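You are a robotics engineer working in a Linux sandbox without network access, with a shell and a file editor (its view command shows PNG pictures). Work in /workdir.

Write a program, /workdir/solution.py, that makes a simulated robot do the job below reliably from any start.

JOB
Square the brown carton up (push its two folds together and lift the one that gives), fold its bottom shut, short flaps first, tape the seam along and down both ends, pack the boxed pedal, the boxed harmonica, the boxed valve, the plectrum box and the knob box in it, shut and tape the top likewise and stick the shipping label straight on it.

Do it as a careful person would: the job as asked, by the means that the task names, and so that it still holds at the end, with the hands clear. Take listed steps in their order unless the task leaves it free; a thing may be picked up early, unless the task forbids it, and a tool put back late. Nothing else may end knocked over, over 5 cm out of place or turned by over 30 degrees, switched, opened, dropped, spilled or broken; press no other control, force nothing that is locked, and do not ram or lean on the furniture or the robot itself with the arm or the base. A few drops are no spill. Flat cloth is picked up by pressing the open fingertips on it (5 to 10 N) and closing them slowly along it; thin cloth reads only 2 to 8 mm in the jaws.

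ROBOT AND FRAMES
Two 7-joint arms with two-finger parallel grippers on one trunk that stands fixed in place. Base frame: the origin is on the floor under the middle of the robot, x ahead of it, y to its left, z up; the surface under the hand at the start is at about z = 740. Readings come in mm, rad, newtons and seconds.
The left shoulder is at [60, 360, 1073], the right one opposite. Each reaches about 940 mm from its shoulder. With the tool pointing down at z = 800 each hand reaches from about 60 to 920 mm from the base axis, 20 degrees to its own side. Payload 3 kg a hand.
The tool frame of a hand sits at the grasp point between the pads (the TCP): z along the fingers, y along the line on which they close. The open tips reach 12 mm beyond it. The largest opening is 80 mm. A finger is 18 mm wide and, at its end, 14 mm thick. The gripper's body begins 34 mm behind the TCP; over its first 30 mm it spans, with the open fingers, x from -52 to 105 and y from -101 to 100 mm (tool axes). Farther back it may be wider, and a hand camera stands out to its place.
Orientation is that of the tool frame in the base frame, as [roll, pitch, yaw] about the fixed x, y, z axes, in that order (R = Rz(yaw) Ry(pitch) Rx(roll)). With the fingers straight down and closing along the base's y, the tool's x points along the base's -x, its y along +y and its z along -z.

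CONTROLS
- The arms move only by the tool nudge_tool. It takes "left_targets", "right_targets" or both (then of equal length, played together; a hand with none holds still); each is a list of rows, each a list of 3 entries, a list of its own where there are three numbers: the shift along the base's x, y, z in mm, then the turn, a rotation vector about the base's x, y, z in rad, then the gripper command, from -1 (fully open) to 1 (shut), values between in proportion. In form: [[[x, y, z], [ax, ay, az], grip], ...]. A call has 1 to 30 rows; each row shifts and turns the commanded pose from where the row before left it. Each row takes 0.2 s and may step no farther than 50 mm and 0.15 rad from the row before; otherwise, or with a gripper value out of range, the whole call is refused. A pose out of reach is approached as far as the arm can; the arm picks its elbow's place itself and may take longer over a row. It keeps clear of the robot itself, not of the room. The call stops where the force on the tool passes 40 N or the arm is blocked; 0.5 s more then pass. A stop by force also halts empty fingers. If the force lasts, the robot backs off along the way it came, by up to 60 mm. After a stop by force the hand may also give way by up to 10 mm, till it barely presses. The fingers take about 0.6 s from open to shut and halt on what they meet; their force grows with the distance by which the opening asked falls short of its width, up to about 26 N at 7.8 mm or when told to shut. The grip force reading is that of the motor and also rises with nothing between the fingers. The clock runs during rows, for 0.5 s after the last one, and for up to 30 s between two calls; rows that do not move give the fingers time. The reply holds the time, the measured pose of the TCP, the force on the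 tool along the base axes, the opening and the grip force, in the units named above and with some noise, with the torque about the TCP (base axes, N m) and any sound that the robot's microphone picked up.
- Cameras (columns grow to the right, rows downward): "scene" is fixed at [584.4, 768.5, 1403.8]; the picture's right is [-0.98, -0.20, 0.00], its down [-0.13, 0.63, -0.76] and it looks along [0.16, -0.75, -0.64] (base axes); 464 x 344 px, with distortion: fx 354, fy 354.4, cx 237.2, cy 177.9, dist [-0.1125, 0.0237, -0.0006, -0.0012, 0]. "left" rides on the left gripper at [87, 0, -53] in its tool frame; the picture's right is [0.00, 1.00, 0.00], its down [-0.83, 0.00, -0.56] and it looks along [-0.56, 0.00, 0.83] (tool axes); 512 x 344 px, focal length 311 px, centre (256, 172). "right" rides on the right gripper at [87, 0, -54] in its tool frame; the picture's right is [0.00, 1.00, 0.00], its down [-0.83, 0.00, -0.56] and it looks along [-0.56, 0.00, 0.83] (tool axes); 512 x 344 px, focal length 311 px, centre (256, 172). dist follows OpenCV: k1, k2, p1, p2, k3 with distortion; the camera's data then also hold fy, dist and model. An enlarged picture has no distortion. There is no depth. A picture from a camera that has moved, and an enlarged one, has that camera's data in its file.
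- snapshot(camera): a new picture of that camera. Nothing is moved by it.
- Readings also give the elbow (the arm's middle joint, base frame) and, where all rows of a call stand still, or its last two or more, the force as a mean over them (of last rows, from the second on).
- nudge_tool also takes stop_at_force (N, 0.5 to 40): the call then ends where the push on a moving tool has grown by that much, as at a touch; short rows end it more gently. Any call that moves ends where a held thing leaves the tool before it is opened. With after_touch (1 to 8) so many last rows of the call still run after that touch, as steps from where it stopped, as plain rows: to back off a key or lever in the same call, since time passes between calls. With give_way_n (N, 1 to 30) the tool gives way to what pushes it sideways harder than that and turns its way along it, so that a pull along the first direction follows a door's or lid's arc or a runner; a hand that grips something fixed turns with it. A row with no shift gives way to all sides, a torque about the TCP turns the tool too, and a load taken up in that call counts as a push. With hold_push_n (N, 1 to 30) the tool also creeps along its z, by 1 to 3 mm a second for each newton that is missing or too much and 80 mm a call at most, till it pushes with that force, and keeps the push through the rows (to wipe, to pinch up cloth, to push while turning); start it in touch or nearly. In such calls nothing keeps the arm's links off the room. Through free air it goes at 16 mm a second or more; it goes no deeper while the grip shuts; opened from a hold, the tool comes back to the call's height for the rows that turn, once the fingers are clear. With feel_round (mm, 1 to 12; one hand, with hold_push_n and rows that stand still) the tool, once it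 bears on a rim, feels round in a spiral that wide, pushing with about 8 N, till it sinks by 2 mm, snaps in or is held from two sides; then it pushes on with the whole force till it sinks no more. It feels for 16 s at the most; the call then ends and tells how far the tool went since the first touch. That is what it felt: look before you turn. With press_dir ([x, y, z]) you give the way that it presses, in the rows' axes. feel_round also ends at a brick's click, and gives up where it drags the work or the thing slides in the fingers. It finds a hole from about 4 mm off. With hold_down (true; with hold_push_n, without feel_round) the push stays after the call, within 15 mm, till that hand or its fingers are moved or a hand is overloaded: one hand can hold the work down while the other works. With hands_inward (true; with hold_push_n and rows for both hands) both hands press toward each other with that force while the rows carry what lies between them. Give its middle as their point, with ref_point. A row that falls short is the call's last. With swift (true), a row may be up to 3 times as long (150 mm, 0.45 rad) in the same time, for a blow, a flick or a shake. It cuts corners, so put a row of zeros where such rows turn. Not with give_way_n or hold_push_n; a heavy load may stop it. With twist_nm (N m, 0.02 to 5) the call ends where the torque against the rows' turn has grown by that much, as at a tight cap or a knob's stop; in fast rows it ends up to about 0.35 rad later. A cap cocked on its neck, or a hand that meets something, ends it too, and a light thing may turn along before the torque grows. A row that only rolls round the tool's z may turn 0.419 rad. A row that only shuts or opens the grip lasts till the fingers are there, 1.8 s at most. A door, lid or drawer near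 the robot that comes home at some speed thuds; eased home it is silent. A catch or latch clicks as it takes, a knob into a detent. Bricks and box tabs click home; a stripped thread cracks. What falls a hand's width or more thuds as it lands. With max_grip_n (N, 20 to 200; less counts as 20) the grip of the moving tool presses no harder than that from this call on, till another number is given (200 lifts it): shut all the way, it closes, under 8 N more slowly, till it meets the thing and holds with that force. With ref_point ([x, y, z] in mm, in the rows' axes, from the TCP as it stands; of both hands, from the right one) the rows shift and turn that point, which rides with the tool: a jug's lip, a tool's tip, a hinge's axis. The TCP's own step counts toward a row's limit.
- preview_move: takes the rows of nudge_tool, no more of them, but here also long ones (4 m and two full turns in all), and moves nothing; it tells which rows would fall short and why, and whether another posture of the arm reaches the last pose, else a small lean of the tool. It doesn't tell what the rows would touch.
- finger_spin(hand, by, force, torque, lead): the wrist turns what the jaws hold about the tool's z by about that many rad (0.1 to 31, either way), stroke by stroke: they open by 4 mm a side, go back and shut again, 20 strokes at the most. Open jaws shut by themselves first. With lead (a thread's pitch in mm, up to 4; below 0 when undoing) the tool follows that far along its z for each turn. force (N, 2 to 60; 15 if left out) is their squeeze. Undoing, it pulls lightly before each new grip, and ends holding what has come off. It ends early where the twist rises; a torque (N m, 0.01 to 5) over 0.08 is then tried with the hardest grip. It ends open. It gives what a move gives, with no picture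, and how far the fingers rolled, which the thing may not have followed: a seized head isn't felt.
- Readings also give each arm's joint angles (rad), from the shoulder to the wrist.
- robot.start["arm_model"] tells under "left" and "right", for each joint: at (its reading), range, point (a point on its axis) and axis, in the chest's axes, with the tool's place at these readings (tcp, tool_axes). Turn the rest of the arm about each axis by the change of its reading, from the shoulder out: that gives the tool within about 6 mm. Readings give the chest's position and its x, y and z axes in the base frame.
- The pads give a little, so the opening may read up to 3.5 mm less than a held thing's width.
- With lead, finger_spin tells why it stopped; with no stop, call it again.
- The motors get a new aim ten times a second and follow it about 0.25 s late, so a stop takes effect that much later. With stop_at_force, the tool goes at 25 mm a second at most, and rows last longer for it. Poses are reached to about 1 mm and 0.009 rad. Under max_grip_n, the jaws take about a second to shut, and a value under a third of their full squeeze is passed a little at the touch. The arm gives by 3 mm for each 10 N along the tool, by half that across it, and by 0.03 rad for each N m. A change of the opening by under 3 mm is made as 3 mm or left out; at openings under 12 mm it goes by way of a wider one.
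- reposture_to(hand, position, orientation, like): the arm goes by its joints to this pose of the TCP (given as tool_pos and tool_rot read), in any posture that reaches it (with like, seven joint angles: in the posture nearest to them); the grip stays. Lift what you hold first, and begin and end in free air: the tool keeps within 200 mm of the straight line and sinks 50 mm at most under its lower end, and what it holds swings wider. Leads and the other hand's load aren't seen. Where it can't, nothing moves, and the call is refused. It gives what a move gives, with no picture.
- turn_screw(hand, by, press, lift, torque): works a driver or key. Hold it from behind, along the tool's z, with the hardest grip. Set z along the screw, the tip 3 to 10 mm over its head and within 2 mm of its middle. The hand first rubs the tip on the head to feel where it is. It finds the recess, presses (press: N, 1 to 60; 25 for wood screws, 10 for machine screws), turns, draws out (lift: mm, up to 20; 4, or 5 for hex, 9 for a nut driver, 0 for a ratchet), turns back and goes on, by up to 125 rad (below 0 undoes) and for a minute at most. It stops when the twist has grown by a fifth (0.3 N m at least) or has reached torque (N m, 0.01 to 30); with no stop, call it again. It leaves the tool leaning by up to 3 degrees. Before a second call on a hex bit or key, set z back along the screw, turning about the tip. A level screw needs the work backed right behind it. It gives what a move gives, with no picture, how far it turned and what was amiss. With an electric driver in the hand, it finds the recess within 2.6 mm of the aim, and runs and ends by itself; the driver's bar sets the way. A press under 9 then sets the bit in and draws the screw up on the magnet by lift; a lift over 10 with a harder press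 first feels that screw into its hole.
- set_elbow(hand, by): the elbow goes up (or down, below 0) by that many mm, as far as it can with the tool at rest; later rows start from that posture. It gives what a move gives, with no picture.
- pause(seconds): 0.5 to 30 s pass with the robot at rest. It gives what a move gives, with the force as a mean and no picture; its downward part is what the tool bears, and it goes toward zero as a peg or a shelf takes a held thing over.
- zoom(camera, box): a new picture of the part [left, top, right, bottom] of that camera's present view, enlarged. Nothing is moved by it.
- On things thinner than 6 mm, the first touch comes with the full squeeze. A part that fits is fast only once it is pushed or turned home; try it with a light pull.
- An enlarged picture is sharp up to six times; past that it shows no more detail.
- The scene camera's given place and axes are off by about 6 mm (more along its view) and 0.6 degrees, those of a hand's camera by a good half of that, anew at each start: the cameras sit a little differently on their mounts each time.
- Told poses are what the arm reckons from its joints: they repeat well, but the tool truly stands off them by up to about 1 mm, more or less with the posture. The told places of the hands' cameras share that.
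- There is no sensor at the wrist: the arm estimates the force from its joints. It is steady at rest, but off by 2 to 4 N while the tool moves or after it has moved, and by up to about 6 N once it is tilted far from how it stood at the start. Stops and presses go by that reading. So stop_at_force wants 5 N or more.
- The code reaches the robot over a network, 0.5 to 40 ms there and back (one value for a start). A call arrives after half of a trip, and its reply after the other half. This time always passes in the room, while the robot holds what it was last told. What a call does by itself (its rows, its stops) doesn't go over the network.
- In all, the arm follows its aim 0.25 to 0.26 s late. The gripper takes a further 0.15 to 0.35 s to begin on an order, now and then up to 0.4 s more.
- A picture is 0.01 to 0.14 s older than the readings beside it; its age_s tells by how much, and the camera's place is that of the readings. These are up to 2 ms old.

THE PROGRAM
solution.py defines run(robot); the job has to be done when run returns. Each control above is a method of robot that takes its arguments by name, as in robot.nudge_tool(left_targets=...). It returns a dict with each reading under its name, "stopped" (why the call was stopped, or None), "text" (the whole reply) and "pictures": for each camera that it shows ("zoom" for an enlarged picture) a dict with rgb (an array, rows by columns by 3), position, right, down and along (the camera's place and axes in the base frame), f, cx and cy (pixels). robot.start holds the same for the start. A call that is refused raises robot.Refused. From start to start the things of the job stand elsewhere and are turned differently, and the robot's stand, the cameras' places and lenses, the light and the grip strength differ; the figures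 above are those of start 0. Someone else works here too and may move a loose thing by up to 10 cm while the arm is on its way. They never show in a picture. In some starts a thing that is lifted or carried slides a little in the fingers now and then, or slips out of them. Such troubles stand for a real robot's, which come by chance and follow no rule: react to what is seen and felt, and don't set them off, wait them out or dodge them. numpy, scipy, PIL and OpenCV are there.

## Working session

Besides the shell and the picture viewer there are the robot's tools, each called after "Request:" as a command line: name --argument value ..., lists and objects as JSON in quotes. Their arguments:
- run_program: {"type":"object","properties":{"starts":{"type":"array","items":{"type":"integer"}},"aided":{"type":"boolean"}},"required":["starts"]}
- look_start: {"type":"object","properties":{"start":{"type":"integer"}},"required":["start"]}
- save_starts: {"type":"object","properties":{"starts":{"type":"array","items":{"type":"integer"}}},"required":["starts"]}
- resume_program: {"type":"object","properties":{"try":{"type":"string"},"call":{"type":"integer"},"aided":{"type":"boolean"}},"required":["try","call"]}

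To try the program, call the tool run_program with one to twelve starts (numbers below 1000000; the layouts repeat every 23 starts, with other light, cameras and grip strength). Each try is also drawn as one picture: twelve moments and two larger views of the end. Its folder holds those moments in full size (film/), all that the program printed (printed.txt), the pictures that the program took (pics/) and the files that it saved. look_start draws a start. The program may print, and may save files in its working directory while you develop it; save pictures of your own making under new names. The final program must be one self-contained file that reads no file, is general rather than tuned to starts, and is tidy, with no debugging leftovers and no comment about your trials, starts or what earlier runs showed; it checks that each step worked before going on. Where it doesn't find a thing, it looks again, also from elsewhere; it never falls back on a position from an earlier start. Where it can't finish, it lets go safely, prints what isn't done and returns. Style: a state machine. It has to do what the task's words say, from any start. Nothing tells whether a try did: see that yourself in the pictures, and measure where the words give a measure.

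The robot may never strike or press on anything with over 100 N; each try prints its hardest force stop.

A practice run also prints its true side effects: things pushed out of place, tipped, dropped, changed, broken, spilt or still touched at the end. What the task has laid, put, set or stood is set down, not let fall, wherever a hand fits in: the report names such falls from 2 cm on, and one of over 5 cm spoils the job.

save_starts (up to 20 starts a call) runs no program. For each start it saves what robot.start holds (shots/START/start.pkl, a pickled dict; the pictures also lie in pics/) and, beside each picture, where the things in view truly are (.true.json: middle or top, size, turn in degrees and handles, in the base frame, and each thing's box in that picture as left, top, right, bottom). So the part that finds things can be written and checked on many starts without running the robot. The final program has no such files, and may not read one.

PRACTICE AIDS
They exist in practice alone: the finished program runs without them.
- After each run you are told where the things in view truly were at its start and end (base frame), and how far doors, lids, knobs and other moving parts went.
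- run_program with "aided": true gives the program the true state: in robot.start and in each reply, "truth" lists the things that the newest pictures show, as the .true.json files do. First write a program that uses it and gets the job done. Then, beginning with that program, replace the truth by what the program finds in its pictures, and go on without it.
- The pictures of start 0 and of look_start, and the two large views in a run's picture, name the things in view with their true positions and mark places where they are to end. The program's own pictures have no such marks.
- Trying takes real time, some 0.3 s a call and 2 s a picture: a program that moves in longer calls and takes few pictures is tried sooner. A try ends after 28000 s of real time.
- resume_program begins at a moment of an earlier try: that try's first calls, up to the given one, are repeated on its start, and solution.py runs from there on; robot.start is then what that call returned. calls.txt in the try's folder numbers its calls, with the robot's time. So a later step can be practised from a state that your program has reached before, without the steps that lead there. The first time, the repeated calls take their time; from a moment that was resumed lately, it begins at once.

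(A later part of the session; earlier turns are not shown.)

```bash
cd /workdir; cat src/p3_arms.py; cat src/p1_geometry.py
```

```text
# ---------------------------------------------------------------------------- arms

# Points on the outside of a gripper's body, its camera and its wrist, in the tool's frame.
HAND = vec(*itertools.product((-20, 20), np.linspace(-101, 101, 17), (-34, -56, -78, -100)),
           *itertools.product((45, 72, 105), (-20, 20), (-52, -86)),
           *itertools.product((-52,), (-17, 17), (-48, -86, -110, -135, -160)))
WRIST = vec(*((45 * cosd(angle), 45 * sind(angle), z) for angle in range(0, 360, 45) for z in range(-290, -120, 40)))


@dataclass(frozen=True)
class Aim:
    """A place, an orientation and an opening for a hand; None leaves it as it is."""
    at: np.ndarray = None
    axes: np.ndarray = None
    opening: float = None

    def moved(self, shift):
        return replace(self, at=self.at + shift)

    def backed(self, distance):
        return self.moved(-distance * self.axes[:, 2])

    def outside(self):
        """Points on the outside of the hand, with its fingers and its wrist."""
        half = self.opening / 2
        fingers = vec(*itertools.product((-9, 9), (-half - 14, -half, half, half + 14), (12, -11)))
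        return self.at + np.vstack([HAND, WRIST, fingers]) @ self.axes.T


def shoulder(hand):
    return vec(60, 360 * SIDE[hand], 1073)


def in_reach(hand, aim, limit=692):
    flange = shoulder(hand) - aim.backed(207).at
    along = flange @ aim.axes[:, 2]
    return math.hypot(along, math.sqrt(flange @ flange - along ** 2) - 88) < limit


def leaned(hand, aim):
    """The aim, with the wrist leaned toward the shoulder as far as is needed to reach it."""
    axis = np.cross(aim.at - shoulder(hand), Z)
    for angle in range(40):
        trial = replace(aim, axes=rot(axis, angle) @ aim.axes)
        if in_reach(hand, trial):
            break
    return trial


def swing_and_twist(hand, axes):
    """How an orientation is swung away from pointing down (a rotation vector) and twisted, in rad."""
    axis = np.cross(-Z, axes[:, 2])
    swing = unit(axis + 1e-12) * math.atan2(np.linalg.norm(axis), -axes[2, 2])
    rest = Rotation.from_rotvec(-swing).as_matrix() @ axes @ DOWN
    middle = -1.45 * SIDE[hand]
    return np.r_[swing, middle + wrapped(math.atan2(rest[1, 0], rest[0, 0]) - middle, 2 * math.pi)]


def turning(hand, start, end, count):
    """The turns that lead from one orientation to another in count steps, round the way that the wrist can go."""
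    direct = Rotation.from_matrix(end @ start.T)
    if direct.magnitude() < (0.5 if max(start[2, 2], end[2, 2]) < -0.4 else 2.3):
        return Rotation.from_rotvec(np.outer(np.linspace(0, 1, count + 1), direct.as_rotvec()))
    path = np.linspace(swing_and_twist(hand, start), swing_and_twist(hand, end), count + 1)
    turns = Rotation.from_rotvec(path[:, :3]) * Rotation.from_rotvec(np.outer(path[:, 3], Z))
    return turns * turns[0].inv()


def both(aim_for):
    """A stage for both hands from a function of the hand and its side."""
    return {hand: aim_for(hand, side) for hand, side in SIDE.items()}


class Arms:
    """Moves the hands through aims and keeps track of what they were last told."""

    def __init__(self, robot):
        self.robot = robot
        self.reply = robot.start
        self.aim = {hand: self.pose(hand) for hand in SIDE}
        self.heard = ""

    def pose(self, hand):
        axes = Rotation.from_euler("xyz", self.reply[hand + "_tool_rot"]).as_matrix()
        return Aim(vec(*self.reply[hand + "_tool_pos"]), axes, self.reply[hand + "_opening"])

    def force(self, hand):
        return vec(*self.reply[hand + "_force"])

    def resync(self, hand):
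        self.aim[hand] = replace(self.pose(hand), opening=self.aim[hand].opening)

    def settle(self, hand):
        """Let a hand come to rest in free air, and take out what its aim has drifted from where it is."""
        self.move(hand, Aim(), wait=2)
        if math.dist(self.pose(hand).at, self.aim[hand].at) > 1.5:
            self.resync(hand)

    def rows(self, stages, step, turn):
        """The rows of nudge_tool that lead through the stages, by hand."""
        rows = {hand: [] for stage in stages for hand in stage}
        for stage in stages:
            legs, count = {}, 1
            for hand in rows:
                start = self.aim[hand]
                asked = {name: value for name, value in vars(stage.get(hand, start)).items() if value is not None}
                self.aim[hand] = end = replace(start, **asked)
                legs[hand] = start, end
                path = turning(hand, start.axes, end.axes, 12)
                swing = 12.2 * math.degrees((path[1:] * path[:-1].inv()).magnitude().max())
                count = max(count, math.ceil(math.dist(start.at, end.at) / step), math.ceil(swing / turn))
            for hand, (start, end) in legs.items():
                path = turning(hand, start.axes, end.axes, count)
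                grip = float(np.clip(1 - end.opening / 40, -1, 1))
                rows[hand] += [[((end.at - start.at) / count).tolist(), spin.tolist(), grip]
                               for spin in (path[1:] * path[:-1].inv()).as_rotvec()]
        return rows

    def go(self, *stages, step=45, turn=8, wait=0, strict=True, **options):
        """Go through the stages ({hand: Aim}), step mm and turn degrees a row, then stand for wait rows.

        Returns whether a touch that was asked for ended the move.
        """
        due = {hand: aim.at for hand, aim in self.aim.items()}
        rows = self.rows(list(stages) + [{}] * wait, step, turn)
        for first in range(0, max(map(len, rows.values())), 30):
            batch = {hand: own[first:first + 30] for hand, own in rows.items()}
            self.reply = self.robot.nudge_tool(**{hand + "_targets": batch[hand] for hand in rows}, **options)
            self.heard += "".join(line for line in self.reply["text"].splitlines() if "heard" in line)
            stopped = self.reply["stopped"] or ""
            due = {hand: due[hand] + np.sum([row[0] for row in batch[hand]], axis=0) for hand in rows}
            short = [] if stopped or "hold_push_n" in options else self.short_of(due)
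            if stopped or short:
                break
        touched = "as was asked" in stopped
        for hand in rows:
            if stopped or short or "hold_push_n" in options:
                self.resync(hand)
        if strict and "left the tool" in stopped:
            raise Dropped(stopped)
        if strict and not touched and (stopped or short):
            raise Setback(stopped or f"the {short[0]} hand did not get to its aim")
        return touched

    def short_of(self, due):
        """The hands that are not at these places, even when given time to get there."""
        def short():
            return [hand for hand, at in due.items()
                    if math.dist(self.pose(hand).at, at) > 8 + 0.8 * np.linalg.norm(self.force(hand))]

        if short():
            self.pause(1)
        return short()

    def move(self, hand, *aims, **options):
        return self.go(*({hand: aim} for aim in aims), **options)

    def shift(self, hand, by, **options):
        return self.move(hand, self.aim[hand].moved(by), **options)

    def touch_down(self, hand, aim, force=6):
        """Go slowly toward an aim, and ease off if something is met on the way; returns whether it was."""
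        touched = self.move(hand, aim, step=3, stop_at_force=force)
        if touched:
            self.shift(hand, 1.5 * Z)
        return touched

    def grip(self, hand, opening):
        """Open or shut the fingers; returns the opening that they came to."""
        self.move(hand, Aim(opening=opening), wait=5)
        return self.pose(hand).opening

    def pause(self, seconds):
        self.reply = self.robot.pause(seconds=seconds)

    def raise_elbow(self, hand, height):
        self.reply = self.robot.set_elbow(hand=hand, by=float(height))

    def hold_down(self, hand, force, **options):
        self.move(hand, Aim(), wait=5, hold_push_n=force, hold_down=True, **options)

    def lift_off(self, hand, height=45):
        self.shift(hand, height * Z, step=10, strict=False)
        self.resync(hand)

    def park(self, *hands):
        """Raise the hands, bring them to their own sides, and give the arms their usual posture."""
        def raised(hand, aim):
            return leaned(hand, aim.moved(max(0, 1000 - aim.at[2]) * Z))

        rest = both(lambda hand, side: Aim(vec(500, 420 * side, 1080), DOWN, 80))
        away = [hand for hand in hands or SIDE if math.dist(self.aim[hand].at, rest[hand].at) > 10]
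        if away:
            self.go({hand: raised(hand, self.aim[hand]) for hand in away}, {hand: rest[hand] for hand in away},
                    strict=False)
        usual = vec(0, -0.33, 0, 2.4, 0, 1.07, 0)
        for hand in away:
            if np.abs(self.reply[hand + "_joint angles"] - usual).max() > 0.45:
                self.reposture(hand, rest[hand], usual)
            elif math.dist(self.pose(hand).at, rest[hand].at) > 2:
                self.settle(hand)

    def reposture(self, hand, aim, joints):
        """Go to an aim through free air, in the posture nearest to these joint angles."""
        self.reply = self.robot.reposture_to(hand=hand, position=aim.at.tolist(), like=joints.tolist(),
                                             orientation=Rotation.from_matrix(aim.axes).as_euler("xyz").tolist())
        self.resync(hand)


"""Erect, tape, pack and label a carton with two arms.

Lengths are in mm and angles in degrees, in the robot's base frame, unless a name says otherwise.
"""
import contextlib
import functools
import itertools
import math
from collections import Counter
from dataclasses import dataclass, replace

import cv2
import numpy as np
from scipy.optimize import least_squares
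from scipy.spatial.transform import Rotation


class Setback(Exception):
    """A step did not have the effect that it should have had."""


class Dropped(Setback):
    """The thing in the hand has slipped out of it."""


# ---------------------------------------------------------------------------- geometry

X, Y, Z = np.eye(3)
DOWN = np.diag([-1.0, 1.0, -1.0])       # tool pointing down, its camera toward the robot
SIDE = {"left": 1, "right": -1}
TABLE = 740.0


def vec(*values):
    return np.array(values, float)


def unit(v):
    return v / np.linalg.norm(v, axis=-1, keepdims=True)


def sind(angle):
    return math.sin(math.radians(angle))


def cosd(angle):
    return math.cos(math.radians(angle))


def rot(axis, angle):
    return Rotation.from_rotvec(unit(axis) * math.radians(angle)).as_matrix()


def frame(z, x):
    """The orientation with this z axis whose x axis comes nearest to x."""
    z = unit(z)
    y = unit(np.cross(z, x))
    return np.column_stack([np.cross(y, z), y, z])


def wrapped(angle, period):
    """The angle modulo period, centred on zero."""
    return (angle + period / 2) % period - period / 2


def placed(points, pose):
    """Points given in a thing's own frame, with the thing at pose (x, y, yaw)."""
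    return points @ rot(Z, pose[2]).T + vec(pose[0], pose[1], 0)
```

```bash
cd /workdir; sed -n 1,300p src/p4_things.py
```

```text
# ---------------------------------------------------------------------------- the things of the job

def rectangle(half_x, half_y, z, length):
    corners = [(half_x, half_y, z), (-half_x, half_y, z), (-half_x, -half_y, z), (half_x, -half_y, z)]
    return cut_up(zip(corners, corners[1:] + corners[:1]), length)


def circle(z, radius, count):
    points = [(radius * cosd(angle), radius * sind(angle), z) for angle in np.linspace(0, 360, count + 1)]
    return np.array(list(zip(points, points[1:])))


def flat_outline(length):
    """Edges and slots of the flat carton about its middle; its folds lie to the left and right."""
    def point(x, y):
        return x, y, np.interp(y, (35, 185), (752.5, 747.3))

    edges = [(point(-47, 185.3), point(47, 185.3)), (point(-50, -185.7), point(50, -185.7))]
    for sign in (1, -1):
        for hinge, tip, right, left in ((50.5, 126.7, -182.4, 32.8), (47, 122.8, 37.2, 182)):
            edges.append((point(sign * tip, right), point(sign * tip, left)))
            edges += [(point(sign * (hinge + 4), y), point(sign * (tip - 2), y)) for y in (right, left)]
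    return cut_up(edges, length)


def gun_outline(up):
    """The edges of the tape gun that show from this direction.

    Its own frame has the middle of the roll in the origin, the roller ahead, the hub on top and the plate underneath.
    """
    def handle(sides, front):
        end = np.linspace(*(vec(-187.5, *side) for side in sides), 7)[[1, -2]]
        return np.vstack([cut_up([((-182, *side), (front, *side)) for side in sides], 20), [end]])

    if up[2] > 0.7:
        return np.vstack([circle(27, 36.5, 16), circle(27, 54.8, 20), handle([(-16, 14), (-37.5, 14)], -70)])
    if up[2] < -0.7:
        plate = [(x, y, -27) for x, y in ((114, -58), (35, 11), (-75, 11), (-75, -45), (66, -60), (108, -70))]
        return np.vstack([cut_up(zip(plate, plate[1:]), 22), circle(-24, 36.5, 16)[1:7], circle(-24, 54.8, 20)[1:9],
                          handle([(-16, -10), (-37.5, -10)], -82)])
    rims, y = np.vstack([circle(z, 54.8, 20) for z in (-24, 24)]), -26.7 + 7 * np.sign(up[1])
    return np.vstack([rims[rims.mean(1) @ up > 10], handle([(y, -14), (y, 18)], -82)])


# How the gun can rest: its axes and the height of its roll's middle. It belongs on its plate.
GUN_RESTS = {"plate": (np.eye(3), 767), "hub": (rot(X, 180), 766),
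             "roll": (rot(Y, -21.6) @ rot(X, -90), 795), "roller": (rot(Y, -6.6) @ rot(X, 90), 799)}
GUN_OUTLINE = gun_outline(Z) + 767 * Z
GUN_SHAPE = np.vstack([gun_outline(Z), gun_outline(-Z)])[:, 0] * vec(1, 1, 0)
GUN_TAIL = vec(-189, -26.7, 2)
GUN_GRIP = vec(-69, -26.7, 770)        # with a finger against the roll, which keeps the gun from twisting
GUN_SLANT = 17.4                        # of the fingers on the handle, so that its tail rests on the hand
ROLLER = vec(-167.9, -33.3, 53.3)       # middle of the gun's roller, in the frame of the tool that holds it
BOARD_LEVEL = 746.0
FLOOR_LEVEL = 743.5                     # in the middle of the upright carton
BENCH_LEVEL = 880.0                     # of the benches at both ends of the table
LABEL_LEVEL = 815.0
LABEL_ASIDE = 36.0                      # of the stuck label's middle from the seam
SHUT = (90, 90, 90, 90)                 # angles of the flaps under the tape
AJAR = (90, 90, 45, 45)                 # and as they spring back without it
CORNERS = np.array(list(itertools.product((-0.5, 0.5), repeat=3)))

# Logarithms of red / green and green / blue, less those of the carton.
COLOURS = {"card": (0.03, 0.05), "pale": (-0.2, -0.28), "red": (0.72, -0.19), "teal": (-0.72, -0.3),
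           "yellow": (-0.03, 0.85), "orange": (0.36, 0.6), "blue": (-0.52, -0.78)}


@dataclass(frozen=True)
class Goods:
    name: str
    size: tuple
    colour: str


GOODS = PEDAL, HARMONICA, VALVE, PLECTRUMS, KNOBS = (
    Goods("boxed pedal", (100, 50, 36), "teal"), Goods("boxed harmonica", (105, 30, 22), "red"),
    Goods("boxed valve", (72, 26, 26), "yellow"), Goods("plectrum box", (42, 36, 20), "orange"),
    Goods("knob box", (42, 40, 24), "blue"))

# The goods are stacked in the middle, where the hand fits in and no flap sweeps. For each: how far it lies
# toward the near end from the pedal, how far to the left of the seam, and how high it may reach.
PACKING = {PEDAL: (0, 10, 790), HARMONICA: (-14, 10, 812), VALVE: (13, 10, 816),
           PLECTRUMS: (1, -12, 838), KNOBS: (1, 33, 838)}


@dataclass(frozen=True)
class Block:
    centre: np.ndarray
    axes: np.ndarray
    size: tuple

    def placed(self, points):
        return self.centre + points @ self.axes.T

    def corners(self):
        return self.placed(CORNERS * self.size)

    def pieces(self):
        return self.placed(block_outline(self.size))

    def gap(self, points):
        """How far the nearest of the points stays outside."""
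        return (np.abs((points - self.centre) @ self.axes) - vec(*self.size) / 2).max(-1).min()

    def top(self):
        return self.corners()[:, 2].max()

    def resting_on(self, levels):
        """The block laid flat on the nearest of the levels, if it all but lies there."""
        z = min((level + self.size[2] / 2 for level in levels), key=lambda z: abs(z - self.centre[2] - 2))
        if abs(z - self.centre[2] - 2) > 15 or self.axes[2, 2] < cosd(12):
            return self
        return Block(vec(*self.centre[:2], z), frame(Z, x=self.axes[:, 0]), self.size)

    def hides(self, points, eye):
        start, ray = (points - self.centre) @ self.axes, (eye - points) @ self.axes + 1e-9
        half = vec(*self.size) / 2 - 0.3
        enter, leave = np.sort([(-half - start) / ray, (half - start) / ray], axis=0)
        return np.maximum(enter.max(1), 0) < np.minimum(leave.min(1), 1)


@functools.cache
def block_outline(size):
    edges = [(a * size, b * size) for a, b in itertools.combinations(CORNERS, 2) if np.sum(a != b) == 1]
    return cut_up([(a + (b - a) * 0.04, b + (a - b) * 0.04) for a, b in edges if math.dist(a, b) > 10], max(size) / 4)


def in_sight(pieces, blocks, eye):
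    return ~np.any([block.hides(pieces.mean(1), eye) for block in blocks], axis=0)


@dataclass(frozen=True)
class Carton:
    """The opened carton. Its stance is "lying" (open toward the robot), "bottom up" or "upright".

    flaps are the angles of the near, far, left and right upper flap: 0 upright, 90 shut, below 0 spread.
    skew is what the corners lack of a right angle.
    """
    x: float
    y: float
    yaw: float
    stance: str
    flaps: tuple = (0, 0, 0, 0)
    skew: float = 0

    @property
    def near(self):
        return rot(Z, self.yaw) @ -X

    @property
    def left(self):
        return rot(Z, self.yaw) @ Y

    @property
    def shut(self):
        return self.flaps == SHUT

    @property
    def rim(self):
        return TABLE + (103 if self.stance == "upright" else 177)

    def point(self, near, left, up):
        """A point given from the middle of the rim."""
        return vec(self.x, self.y, self.rim + up) + near * self.near + left * self.left

    def on_flap(self, outward, angle, radius, proud):
        """The point radius from the hinge of the flap on the outward side and proud of its middle plane."""
        half, height = (111.75, -4) if abs(outward @ self.near) > 0.7 else (76.7, 0)
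        return (self.point(0, 0, height) + outward * (half - radius * sind(angle) + proud * cosd(angle))
                + Z * (radius * cosd(angle) + proud * sind(angle)))

    def blocks(self):
        """The four upper flaps, the walls, the lower flaps and, on a shut carton, the tape.

        A lying carton has its flaps in line with its walls, and each of its sides is one block.
        """
        axes, middle = rot(Z, self.yaw), self.point(0, 0, -50.5)
        if self.stance == "lying":
            axes, middle[2] = axes @ np.column_stack([-Y, Z, -X]), TABLE + 1.75 + 76.75 * cosd(self.skew)
        across, up = axes @ vec(sind(self.skew), cosd(self.skew), 0), axes[:, 2]
        sides = [(sign * 111.75 * axes[:, 0], across, 150, 47) for sign in (-1, 1)]
        sides += [(sign * 76.75 * across, axes[:, 0], 220, 50.5) for sign in (1, -1)]
        upper, walls, lower = [], [], []
        for (offset, along, width, half), angle in zip(sides, self.flaps):
            outward = unit(offset - along * (offset @ along))
            size = (width - 3, 2 * half + 151.6, 3.5) if self.stance == "lying" else (width, 2 * half, 3.5)
            walls.append(Block(middle + offset, np.column_stack([along, up, outward]), size))
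            for flaps, end, fold in ((upper, up, angle), (lower, -up, 90 if self.stance == "upright" else 0)):
                away = end * cosd(fold) - outward * sind(fold)
                flaps.append(Block(middle + offset + half * end + 38.3 * away,
                                   np.column_stack([along, away, np.cross(along, away)]), (width - 6, 75, 3.5)))
        tape = [Block(self.point(0, 0, -29), axes, (228, 48, 63))] if self.shut else []
        return walls if self.stance == "lying" else upper + walls + lower + tape

    def bounds(self):
        turn = rot(Z, self.yaw)
        corners = np.vstack([block.corners() for block in self.blocks()]) @ turn
        return Block(turn @ (corners.min(0) + corners.max(0)) / 2, turn, tuple(np.ptp(corners, axis=0)))


# ---------------------------------------------------------------------------- finding them

def camera_aim(hand, target, distance, tilt, bearing, turn):
    """The aim that puts the camera at distance from target, tilted from above toward bearing.

    A bearing of 0 is the robot's side and 90 its left; turn is that of the hand about the vertical.
    """
    mounted = np.column_stack([Y, vec(-0.826, 0, -0.5636), vec(-0.5636, 0, 0.826)])
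    homeward = unit((shoulder(hand) - target) * vec(1, 1, 0))
    for give in np.arange(0, 1.5, 0.03):
        back = unit(vec(-cosd(bearing) * sind(tilt), sind(bearing) * sind(tilt), cosd(tilt)) + give * homeward)
        camera = frame(-back, x=np.cross(rot(Z, turn) @ X, -back))
        axes = Rotation.from_matrix(camera @ mounted.T).as_matrix()
        aim = Aim(target + distance * back - axes @ vec(87, 0, -53.5), axes, 80)
        if in_reach(hand, aim):
            break
    return aim


def hull_of(pixels):
    return cv2.convexHull(pixels.astype(np.float32))


def overlap(hull, pixels):
    """Shared area of a hull and that of the pixels, as a share of the area that they cover."""
    other = hull_of(pixels)
    shared = cv2.intersectConvexConvex(hull, other)[0]
    return shared / (cv2.contourArea(hull) + cv2.contourArea(other) - shared)


class Eyes:
    """Finds the things of the job with the hands' cameras."""

    def __init__(self, arms):
        self.arms = arms
        self.mount = {hand: np.zeros(6) for hand in SIDE}
        self.brown = {}

    def snap(self, hand):
        self.arms.settle(hand)
        return View(self.arms.robot.snapshot(camera=hand)["pictures"][hand], self.mount[hand])

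    def look(self, hand, target, distance, tilt, bearing, turn):
        aim, now = camera_aim(hand, target, distance, tilt, bearing, turn), self.arms.aim[hand]
        rise = aim.at[2] - now.at[2]
        corner = leaned(hand, now.moved(rise * Z) if rise > 0 else aim.moved(-rise * Z))
        self.arms.move(hand, *([corner] if min(aim.at[2], now.at[2]) < 1030 else []), aim)
        return self.snap(hand)

    def fit(self, views, pieces, pose):
        """Pose (x, y, yaw) and support of an outline that lies about at pose."""
        return adjust(views, lambda trial: [view.project(placed(pieces, trial)) for view in views], pose, vec(4, 4, 2))

    def patches(self, hand, view, colour):
        """Hulls of the patches of one colour."""
        tint = cv2.GaussianBlur(view.channels, (0, 0), 0.8)[..., 1:] / 2 - self.brown[hand]
        nearest = np.linalg.norm(tint[:, :, None] - vec(*COLOURS.values()), axis=-1).argmin(-1)
        mask = ((nearest == list(COLOURS).index(colour)) & (view.channels[..., 0] > 3.2)).astype(np.uint8)
        thin = 3 if colour == "orange" else 2       # red beside yellow blurs into a line of orange
        square = np.ones((thin, thin), np.uint8)
        mask = cv2.dilate(cv2.erode(mask, square, anchor=(0, 0)), square, anchor=(thin - 1, thin - 1))
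        count, labels = cv2.connectedComponents(cv2.dilate(mask, np.ones((3, 3), np.uint8)))
        found = [np.argwhere((labels == label) & (mask > 0))[:, ::-1] for label in range(1, count)]
        return [hull_of(pixels) for pixels in found if len(pixels) > 60]

    def flat(self, guess):
        """Pose of the flat carton, looked for around the guess and then to either side of it."""
        for aside in (0, 150, -150):
            view = self.look("left", vec(guess[0], guess[1] + aside, TABLE), 470, 8, 0, -180)
            _, pose = search(view, flat_outline(70), vec(guess[0], guess[1] + aside, 0), 140, 35, 5, 12)
            pose, support = self.fit([view], flat_outline(35), pose)
            if support > 0.5:
                return pose
        raise Setback("the flat carton is not to be seen")

    def calibrate(self, hand, flat):
        """Learn how a camera sits, and how it sees brown, from three sides of the flat carton."""
        side, middle, pieces = SIDE[hand], vec(flat[0], flat[1], 750), flat_outline(35)
        self.mount[hand] = np.zeros(6)
        views = [self.look(hand, middle - 25 * X, 380, 0, 0, -180 * side),
                 self.look(hand, middle, 420, 25, 70 * side, -90 * side),
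                 self.look(hand, middle, 380, 32, 0, 0)]
        corners, seen = rectangle(110, 170, 750, 400)[:, 0], []
        for view in views:
            pose = search(view, pieces, flat, 15, 2)[1]

            def strokes(mount):
                view.remount(mount)
                return [view.project(placed(pieces, pose))]

            mount, support = adjust([view], strokes, np.zeros(6), vec(4, 4, 6, 0.4, 0.4, 0.4), (4, 3, 2, 1.5))
            if support < 0.6:
                raise Setback(f"the {hand} camera does not see the flat carton where it was")
            view.remount(mount)
            seen.append(view.project(placed(corners, pose)))

        def misses(values):
            for view in views:
                view.remount(values[3:])
            pixels = [view.project(placed(corners, values[:3])) for view in views]
```

```bash
cd /workdir; sed -n 300,590p src/p4_things.py
```

```text
            pixels = [view.project(placed(corners, values[:3])) for view in views]
            return np.r_[np.ravel(np.subtract(pixels, seen)), values[3:6] / 4, values[6:] / 0.25]

        values = least_squares(misses, np.r_[flat, np.zeros(6)]).x
        if np.abs(misses(values)).max() > 4:
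            raise Setback("the flat carton moved between two pictures")
        self.mount[hand] = values[3:]
        spots = placed(vec(*itertools.product(range(-40, 41, 5), range(-120, 121, 5), [750])), flat)
        self.brown[hand] = np.median(views[0].sample(views[0].channels, views[0].project(spots)), axis=0)[1:] / 2
        return values[:3]

    def board(self, flat):
        """Pose of the board with the goods, to the left of the flat carton, and of the table's corner beside it."""
        rim = np.vstack([rectangle(155, 85, 749, 50), rectangle(151, 81, 749, 50)])
        edges = cut_up([((0, -4, TABLE), (0, -250, TABLE)), ((190, 0, TABLE), (4, 0, TABLE))], 25)
        inward = 7 * np.cross(Z, unit(edges[:, 1] - edges[:, 0]))
        corners = vec(*itertools.product(flat[0] - np.arange(40, 330, 4), flat[1] + np.arange(330, 590, 4), [0]))
        for bearing, distance in ((0, 430), (0, 520), (90, 520)):
            view = self.look("left", vec(flat[0], flat[1] + 330, TABLE), distance, 14, bearing, -90)
            warmth = cv2.blur(view.channels[..., 1:].sum(-1), (5, 5))       # the table is browner than the floor
            inner, outer = (view.project(corners[:, None] + edges.mean(1) + side * inward) for side in (1, -1))
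            steps = np.clip(view.sample(warmth, inner) - view.sample(warmth, outer), -0.3, 0.3)
            rough = corners[(steps * view.shows(inner) * view.shows(outer)).sum(1).argmax()]
            corner, backing = self.fit([view], edges, search(view, edges, rough, 9, 2)[1])
            board, support = self.fit([view], rim, search(view, rim, corner + vec(205, -140, 0), 55, 20, 4, 12)[1])
            if min(support, backing) > 0.4:
                return board, corner
        raise Setback("the goods board is not to be seen near the table's corner")

    def gun(self, guess):
        """Pose of the tape gun, which has to lie on its plate."""
        for aside, distance in ((0, 330), (0, 480), (150, 480)):
            view = self.look("right", vec(guess[0] - 40, guess[1] + aside, 780), distance, 12, 0, 90)
            hulls = self.patches("right", view, "red")
            for hull in hulls:
                spots = view.on_level(hull[:, 0], 794)[:, :2].astype(np.float32)
                (x, y), radius = cv2.minEnclosingCircle(spots)
                if 28 < radius < 48 and cv2.contourArea(spots) > 2.2 * radius ** 2:
                    pose, support = self.fit([view], GUN_OUTLINE, search(view, GUN_OUTLINE, vec(x, y, 0), 6, 180)[1])
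                    handle = view.project(placed(GUN_TAIL + vec(70, 0, 779), pose)).tolist()
                    if support > 0.6 and any(cv2.pointPolygonTest(other, handle, False) > 0 for other in hulls):
                        return vec(pose[0], pose[1], wrapped(pose[2], 360))
        raise Setback("the tape gun is not to be seen lying on the table")

    def fallen_gun(self, place):
        """The block that the gun's roll fills, in the gun's axes, however it has come to rest around this place."""
        for aside in (60, -130, 250):
            first = self.look("right", vec(place[0] + 30, place[1] + aside, 780), 480, 12, 0, 90)
            rough = guess_gun(first, self.patches("right", first, "red"))
            if rough:
                middle = rough.placed(vec(-50, -15, 0))
                views = [self.look("right", middle, 380, tilt, -90, 90) for tilt in (0, 30)]
                guesses = [rough, *(guess_gun(view, self.patches("right", view, "red")) for view in views)]
                gun, support = max((fit_gun(views, guess) for guess in guesses if guess), key=lambda fit: fit[1])
                if support > 0.5:
                    return gun
        raise Setback("the tape gun is not to be seen on the table")

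    def gun_lies_at(self, pose):
        """Whether the right camera, from where it is, shows the gun's hub in its place."""
        view = self.snap("right")
        hub = view.project(placed(circle(794, 36.5, 16)[:, 0], pose))
        return any(overlap(hull, hub) > 0.6 for hull in self.patches("right", view, "red"))

    def label(self, guess, distance):
        """Pose of the label on its feeder; its free end points back along its x."""
        for further, bearing in ((0, 40), (100, 0), (200, 80)):
            view = self.look("right", vec(*guess[:2], LABEL_LEVEL), distance + further, 18, bearing, 90)
            pose, support = fit_label(view, LABEL_LEVEL, vec(guess[0], guess[1], 0), 140, 50)
            if support > 0.55:
                return pose
        raise Setback("the label is not to be seen on its feeder")

    def label_lies_at(self, pose):
        """Whether the right camera, from where it is, shows the white label on its dark feeder."""
        view = self.snap("right")
        spots = view.project(placed(rectangle(30, 20, LABEL_LEVEL, 5)[:, 0], pose))
        return np.median(view.sample(view.channels[..., 0], spots)) > np.median(view.channels[..., 0]) + 0.45

    def stuck_label(self, carton):
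        """Pose of the label on the shut carton."""
        guess = vec(*carton.point(0, LABEL_ASIDE, 0)[:2], carton.yaw)
        for tilt, bearing in ((10, 90), (30, 0)):
            view = self.look("left", vec(*guess[:2], carton.rim), 280, tilt, bearing, -90)
            pose, support = fit_label(view, carton.rim + 2, guess, 48, 25)
            if support > 0.55:
                return pose
        raise Setback("the label is not to be seen on the carton")

    def carton(self, guess):
        """The opened carton, with the angles of its flaps and corners."""
        def seen_before(carton):
            return any(math.dist((carton.x, carton.y), (other.x, other.y)) < 7 and abs(carton.yaw - other.yaw) < 2.5
                       for other in found)

        middle = vec(guess.x, guess.y, 830 if guess.stance == "lying" else guess.rim - 20)
        found, guesses = [], [guess]
        if min(guess.flaps[2:]) > 30:       # the long flaps are folded, and the tape may or may not hold them
            guesses.append(replace(guess, flaps=AJAR if guess.shut else SHUT))
        for distance, bearing, reach, turn in ((380, 40, 21, 6), (450, 10, 120, 30), (420, 70, 120, 90)):
            views = [self.look("left", middle, distance, 10, 90, -90),
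                     self.look("left", middle, distance, 45, bearing, -bearing)]
            fits = [fit_carton(views, trial, reach, turn) for trial in guesses]
            fits += [fit_carton(views, other, 6, 2) for other in found]
            carton, support = max(fits, key=lambda fit: fit[1] + 0.05 * seen_before(fit[0]))
            if support > (0.4 if seen_before(carton) else 0.55):
                return carton
            found.append(carton)
            if guess.stance == "lying":
                guesses = [replace(guess, skew=skew) for skew in (0, 30, 62)]
        raise Setback("the carton is not to be seen as it should stand")

    def goods(self, item, places):
        """The block that an item fills; it is looked for at each of the places in turn."""
        for place, tilt in itertools.chain(zip(places, itertools.repeat(18)), zip(places, itertools.repeat(50))):
            first = self.look("left", place, 380, tilt, 0, 0)
            for hull in self.likely(first, item, place):
                spot = first.on_level(hull[:, 0].mean(0), place[2])
                second = self.look("left", spot, 230 if spot[2] < 775 else 260, 18, 90, -90)
                for other in self.likely(second, item, spot):
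                    block = fit_goods([first, second], [hull, other], item, spot)
                    if block:
                        return block
        raise Setback(f"the {item.name} is not to be seen")

    def lies_at(self, item, block):
        """Whether the left camera, from where it is, shows an item in its place."""
        view = self.snap("left")
        corners = view.project(block.corners())
        return any(overlap(hull, pixels) > 0.7 for hull in self.patches("left", view, item.colour)
                   for pixels in (corners, corners[1::2]))

    def likely(self, view, item, place):
        """Up to two patches that have an item's colour and about its size, the nearest to the place first."""
        found = []
        for hull in self.patches("left", view, item.colour):
            spots = view.on_level(hull[:, 0], place[2]).astype(np.float32)
            if 0.3 < cv2.contourArea(spots[:, :2].copy()) / (item.size[0] * item.size[1]) < 3.5:
                found.append((math.dist(spots.mean(0), place), hull))
        return [hull for _, hull in sorted(found, key=lambda entry: entry[0])[:2]]

    def tape_cover(self, carton):
        """The shares of the seam, and of the way down the near and the far end, that show tape."""
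        def share(view, spots):
            """The tape is yellower than the card; that step is looked for along its left edge."""
            across = view.project(spots[:, None] + np.arange(54, -12, -2)[:, None] * carton.left)
            tint = view.sample(cv2.blur(view.channels[..., 2], (3, 3)) / 2, across)
            steps = max((tint[:, k + 9:k + 17].mean(1) - tint[:, k:k + 8].mean(1) for k in range(16)), key=np.median)
            return float(np.mean(np.abs(steps) > 0.05))

        above = self.look("left", carton.point(40, 0, 0), 330, 40, 0, 0)
        beyond = self.look("left", carton.point(-113, 0, -25), 260, 62, 125, -125)
        return (share(above, np.linspace(carton.point(-108, 0, 2), carton.point(108, 0, 2), 36)),
                share(above, np.linspace(carton.point(113.5, 0, -12), carton.point(113.5, 0, -44), 9)),
                share(beyond, np.linspace(carton.point(-113.5, 0, -12), carton.point(-113.5, 0, -44), 9)))


def fit_label(view, level, guess, reach, turn):
    """Pose of the label and the support for it. Being bright, it may look a little larger than it is."""
    def strokes(values):
        return [view.project(placed(rectangle(57, 38, level, 25) * (1 + vec(1 / 57, 1 / 38, 0) * values[3]), values))]

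    rough = search(view, rectangle(57, 38, level, 25), guess, reach, turn, 4, 12)[1]
    values, support = adjust([view], strokes, np.r_[rough, 0], vec(4, 4, 2, 1))
    return values[:3], support


def guess_gun(view, hulls):
    """The gun as it best explains a picture, with one of these patches for its handle; None if none is long enough."""
    found = [(-np.inf, None)]
    for hull, (axes, height) in itertools.product(hulls, GUN_RESTS.values()):
        tail, pieces = axes @ GUN_TAIL + height * Z, gun_outline(axes[2]) @ axes.T + height * Z
        spots = view.on_level(hull[:, 0], tail[2] + 8)[:, :2].astype(np.float32)
        middle, sides, angle = cv2.minAreaRect(spots)
        if 60 < max(sides) < 260 and max(sides) > 1.7 * min(sides):
            for yaw in angle + 90 * (sides[0] < sides[1]) + vec(0, 180):
                x, y, _ = placed(-tail - max(sides) / 2 * X, (*middle, yaw))
                score, (x, y, yaw) = search(view, pieces, vec(x, y, yaw), 18, 10)
                found.append((score, Block(vec(x, y, height), rot(Z, yaw) @ axes, (110, 110, 54))))
    return max(found, key=lambda entry: entry[0])[1]


def fit_gun(views, guess):
    """The gun as the pictures show it, tilted as it may be, and the support for that."""
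    def gun_at(values):
        return replace(guess, centre=guess.centre + values[:3],
                       axes=Rotation.from_rotvec(values[3:], degrees=True).as_matrix() @ guess.axes)

    pieces = gun_outline(guess.axes[2])
    values, support = adjust(views, lambda trial: [view.project(gun_at(trial).placed(pieces)) for view in views],
                             np.zeros(6), vec(6, 6, 4, 4, 4, 3), (7, 5, 3, 2, 1.5))
    return gun_at(values), support


def fit_carton(views, guess, reach, turn):
    """The carton as two pictures show it, and the support for that."""
    def visible(view, carton, parts=slice(None)):
        blocks = carton.blocks()
        pieces = np.vstack([block.pieces() for block in blocks[parts]])
        return pieces, in_sight(pieces, blocks, view.eye)

    def evidence(carton, parts=slice(None)):
        total = 0
        for view in views[carton.stance == "lying":]:       # from above, a lying carton shows little of its walls
            pieces, sight = visible(view, carton, parts)
            strokes = view.project(pieces)
            sight &= view.shows(strokes).all(-1)
            total += np.log((view.contrast(strokes, 1.2) + 0.008) / 0.03)[sight].sum()
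        return total

    def with_flap(carton, index, angle):
        return replace(carton, flaps=carton.flaps[:index] + (angle,) + carton.flaps[index + 1:])

    def slid(carton, view, reach, turn):
        pieces, sight = visible(view, carton)
        pieces = placed(pieces[sight] - vec(carton.x, carton.y, 0), (0, 0, -carton.yaw))
        x, y, yaw = search(view, pieces[::1 if reach < 30 else 2], vec(carton.x, carton.y, carton.yaw), reach, turn,
                           3 if reach < 30 else 6)[1]
        return replace(carton, x=x, y=y, yaw=yaw)

    def sheared(carton, skew, face):
        """The lying carton with another skew; what lies face over its middle stays in place."""
        x, y, _ = carton.point(0, face * (sind(skew) - sind(carton.skew)), 0)
        return replace(carton, x=x, y=y, skew=skew)

    def bent(carton):
        if carton.stance == "lying":
            return max((sheared(carton, round(carton.skew) + change, face)
                        for change in range(-20, 21, 2) for face in (0, 76.75)),
                       key=lambda trial: evidence(trial) - surprise(trial))
        for index in () if guess.shut else (2, 3, 0, 1):
            carton = max((with_flap(carton, index, angle) for angle in np.arange(-75, 100, 2.5)),
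                         key=lambda trial: evidence(trial, slice(index, index + 1)) - surprise(trial))
        return carton

    def surprise(carton):
        changes = np.r_[np.subtract(carton.flaps, guess.flaps), 4 * (carton.skew - guess.skew)]
        return 2 * np.sqrt(np.maximum(np.abs(changes) - 12, 0)).sum()

    carton = max((bent(slid(guess, view, reach, turn)) for view in views), key=lambda trial: evidence(trial) - surprise(trial))
    carton = bent(slid(carton, views[0], 6, 2))
    sights = [visible(view, carton)[1] for view in views]

    def carton_at(values):
        flaps = guess.flaps if guess.shut or guess.stance == "lying" else tuple(values[3:7])
        return Carton(*values[:3], carton.stance, flaps, values[7])

    def strokes(values):
        pieces = np.vstack([block.pieces() for block in carton_at(values).blocks()])
        return [view.project(pieces[sight]) for view, sight in zip(views, sights)]

    values, support = adjust(views, strokes, vec(carton.x, carton.y, carton.yaw, *carton.flaps, carton.skew),
                             vec(3, 3, 1, 3, 3, 3, 3, 2), (2, 1.5))
    return carton_at(values), support


def fit_goods(views, hulls, item, place):
    """The block that a patch in each of two pictures shows, or None where the two disagree."""
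    ways = vec(*((cosd(angle), sind(angle)) for angle in range(0, 360, 10))).T
    extents = np.hstack([(hull[:, 0] @ ways).max(0) + 0.5 for hull in hulls])
    spots = views[-1].on_level(hulls[-1][:, 0], place[2])[:, :2].astype(np.float32)
    (x, y), sides, yaw = cv2.minAreaRect(spots)
    yaw += 90 * (sides[0] < sides[1])

    def block_at(values, size):
        return Block(values[:3], Rotation.from_euler("xyz", values[3:6], degrees=True).as_matrix(), size)

    def misses(values, size):
        """A patch holds the lit top and may hold the shaded sides; blur swells it by the last of the values."""
        reach = np.hstack([view.project(block_at(values, size).corners()) @ ways for view in views]) + values[6]
        top, whole = reach[1::2].max(0), reach.max(0)
        return np.r_[extents - np.clip(extents, top, whole), 0.05 * (extents - top), values[3:5], values[6]]

    def refined(size):
        fit = min((least_squares(misses, vec(x, y, place[2], 0, 0, yaw + aside, 0), args=(size,), loss="soft_l1")
                   for aside in (0, 90)), key=lambda trial: trial.cost)
        lid = rectangle(size[0] / 2, size[1] / 2, size[2] / 2, max(size) / 5)

        def strokes(values):
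            block, swollen = block_at(values, size), lid * (1 + values[6] * vec(2, 2, 0) / size)
            return [view.project(block.placed(swollen)) for view in views]

        values, support = adjust(views, strokes, np.r_[fit.x[:6], 0], vec(2, 2, 2, 0.2, 0.2, 2, 0.25), (3, 2))
        values[6] = fit.x[6]
        unusual = 0.1 * (size != item.size) + 0.01 * math.hypot(*values[3:5])
        return support - np.abs(misses(values, size)).mean() / 2 - unusual, block_at(values, size)

    long, wide, high = item.size
    score, block = max(map(refined, {(long, wide, high), (long, high, wide), (wide, high, long)}),
                       key=lambda entry: entry[0])
    return block if score > 0 else None
```

```bash
cd /workdir; python3 dev/b.py final; wc solution.py; cat dev/b.py; cat dev/x2.py
```

```text
 1923 11599 99088 solution.py
"""b.py final | [cheat] [stop=a,b] [resume=runs/x:call] [goto=state] [limit=n]"""
import sys, glob, py_compile
A=dict((a.split('=')+[1])[:2] for a in sys.argv[1:]); parts=[open(f).read().rstrip('\n')+'\n' for f in sorted(glob.glob('/workdir/src/p*.py'))]
s='\n\n'.join(parts); off=s[:s.index(parts[-1])].count('\n')
if 'final' not in A:
    res,base=None,0
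    if 'resume' in A:
        r,base=A['resume'].split(':'); base=int(base); res=[l for l in open(f'/workdir/{r}/states.txt') if l.startswith('(%d,'%base)][-1].strip(); import re; res=re.sub(r", 'recover': <[^}]*>",'',res).replace('float32','np.float32').replace('np.np.','np.')
    s+='\nONCE=%r'%('once' in A)
    s+='\nCHEAT=%r; STOP=%r; RESUME=%r; BASE=%d; GOTO=%r; LIMIT=%d; OFFSET=%d\n'%('cheat' in A,A.get('stop','').split(','),res,base,A.get('goto'),int(A.get('limit',1200)),off)+open('/workdir/dev/tail2.py').read()
if 'exp' in A: s+=open(A['exp']).read()
open('/workdir/solution.py','w').write(s); py_compile.compile('/workdir/solution.py',doraise=True)

# ---- experiment: the fingers are opened at random during carries
import random
_plain = Spy.__getattr__
HAZARD = {'tape': 1 / 55, 'return_gun': 1 / 55, 'stow': 1 / 50}; LEFT = {'right': 2, 'left': 3}; RNG = random.Random()
def _attr(s, name):
    call = _plain(s, name)
    if name != 'nudge_tool': return call
    def wrapped_call(**kw):
        fr = sys._getframe(1)
        while fr and not isinstance(fr.f_locals.get('self'), Job): fr = fr.f_back
        state = fr.f_code.co_name; hand = 'left' if state == 'stow' else 'right'; rows = kw.get(hand + '_targets'); job = fr.f_locals['self']
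        if not hasattr(Spy, 'seeded'): Spy.seeded = True; RNG.seed(int(s.start['pictures']['scene']['rgb'].sum()))
        if state in HAZARD and rows and len(kw) == 1 and LEFT[hand] and rows[0][2] == 1 and job.arms.reply[hand + '_opening'] > 15 and max(np.linalg.norm(r[0]) for r in rows) > (8 if hand == 'left' else 12):
            hits = [k for k in range(1, len(rows) + 1) if RNG.random() < HAZARD[state]]
            if hits:
                LEFT[hand] -= 1; width = job.arms.reply[hand + '_opening']; still = [[0, 0, 0], [0, 0, 0]]
                call(**{hand + '_targets': rows[:hits[0]]})
                call(**{hand + '_targets': [still + [1 - (width + (16 if hand == 'right' else 7)) / 40]] * 6})
                rep = dict(call(**{hand + '_targets': [still + [1]] * 4}))
                print('DROP', state, 'row', hits[0], 'of', len(rows), fmt(rep[hand + '_tool_pos']), 'o', rep[hand + '_opening'], file=LOG, flush=True)
                rep['stopped'] = 'the held thing left the tool (made)'
                return rep
        return call(**kw)
    return wrapped_call
Spy.__getattr__ = _attr
```

```bash
cd /workdir; ls runs/072_start65; sed -n '/^\[43[0-9]\]/,/^\[56[0-9]\]/p' runs/072_start65/log.txt | cut -c1-200 | head -60; grep -h "left the tool;" runs/0[67]*/log.txt | cut -c1-100; grep -l "left the tool;" runs/0[67]*/log.txt
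```

```text
calls.txt
film
film.png
log.txt
pics
printed.txt
solution.py
states.txt
trace.txt
vision.txt
[433] 1017s pick
     see carton  658,-15,-6.0,-40,-41,-55,-54,1.9  #436 x2
     see goods boxed pedal 662,-6.6,761,84,0.4  #442 x2
[445] 1036s pick
     see carton  659,-15,-5.9,-40,-41,-56,-54,1.9 err 2.5,1.2,0.1,-0.1,0.8,-0.6,1.4,0.0  #448 x2
     see goods boxed harmonica 758,341,755,81,0.6  #454 x2
[463] 1064s stow
SETBACK [465] stow: stopped in row 15 (left hand): the held thing left the tool; the commanded pose is now the measured one
[467] 1073s pick
     see carton  658,-16,-6.0,-40,-42,-56,-55,1.8  #470 x2
     see goods boxed harmonica 715,207,749,78,0.3  #476 x5
[494] 1115s stow
     see goods boxed harmonica 680,-5.9,789,85,0.3  #505 x2
[508] 1140s pick
     see carton  658,-15,-6.0,-40,-40,-55,-54,2.0  #511 x2
     see goods boxed valve 689,353,757,81,0.2  #517 x2
     see lies_at  0.0  #523 x1
SETBACK [523] pick: the boxed valve has been moved
[525] 1169s pick
     see carton  659,-15,-6.0,-40,-40,-55,-54,1.9  #528 x2
     see goods boxed valve 740,324,755,84,0.2 err 0.3,0.4,-4.4,-0.1,0.2  #534 x2
[543] 1197s stow
     see goods boxed valve 648,-3.6,794,84,1.5  #557 x2
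[560] 1225s pick
SETBACK [247] return_gun: stopped in row 6 (right hand): the held thing left the tool; the commanded
SETBACK [458] stow: stopped in row 6 (left hand): the held thing left the tool; the commanded pose i
SETBACK [530] stow: stopped in row 4 (left hand): the held thing left the tool; the commanded pose i
SETBACK [415] stow: stopped in row 6 (left hand): the held thing left the tool; the commanded pose i
SETBACK [584] return_gun: stopped in row 11 (right hand): the held thing left the tool; the commande
SETBACK [396] stow: stopped in row 3 (left hand): the held thing left the tool; the commanded pose i
SETBACK [398] stow: stopped in row 1 (left hand): the held thing left the tool; the commanded pose i
SETBACK [528] stow: stopped in row 7 (left hand): the held thing left the tool; the commanded pose i
SETBACK [206] tape: stopped in row 19 (right hand): the held thing left the tool; the commanded pose
SETBACK [96] tidy_gun: stopped in row 4 (right hand): the held thing left the tool; the commanded po
SETBACK [602] stow: stopped in row 1 (left hand): the held thing left the tool; the commanded pose i
SETBACK [335] tape: stopped in row 20 (right hand): the held thing left the tool; the commanded pose
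SETBACK [92] tidy_gun: stopped in row 7 (right hand): the held thing left the tool; the commanded po
SETBACK [211] tape: stopped in row 12 (right hand): the held thing left the tool; the commanded pose
SETBACK [265] tape: stopped in row 5 (right hand): the held thing left the tool; the commanded pose 
SETBACK [356] return_gun: stopped in row 9 (right hand): the held thing left the tool; the commanded
SETBACK [367] stow: stopped in row 1 (left hand): the held thing left the tool; the commanded pose i
SETBACK [123] drop: stopped in row 4 (right hand): the held thing left the tool; the commanded pose 
SETBACK [46] drop: stopped in row 5 (right hand): the held thing left the tool; the commanded pose i
SETBACK [480] stow: stopped in row 15 (left hand): the held thing left the tool; the commanded pose 
SETBACK [575] stow: stopped in row 4 (left hand): the held thing left the tool; the commanded pose i
SETBACK [222] tape: stopped in row 4 (right hand): the held thing left the tool; the commanded pose 
SETBACK [314] return_gun: stopped in row 8 (right hand): the held thing left the tool; the commanded
SETBACK [403] stow: stopped in row 3 (left hand): the held thing left the tool; the commanded pose i
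SETBACK [232] return_gun: stopped in row 23 (right hand): the held thing left the tool; the commande
SETBACK [465] stow: stopped in row 15 (left hand): the held thing left the tool; the commanded pose 
runs/062_start21/log.txt
runs/062_start4/log.txt
runs/062_start6/log.txt
runs/062_start7/log.txt
runs/068_start18/log.txt
runs/068_start20/log.txt
runs/068_start9/log.txt
runs/069_start27/log.txt
runs/069_start30/log.txt
runs/069_start36/log.txt
runs/069_start37/log.txt
runs/069_start42/log.txt
runs/070_start10/log.txt
runs/070_start9/log.txt
runs/071_start26/log.txt
runs/071_start30/log.txt
runs/071_start37/log.txt
runs/071_start40/log.txt
runs/072_start65/log.txt
```

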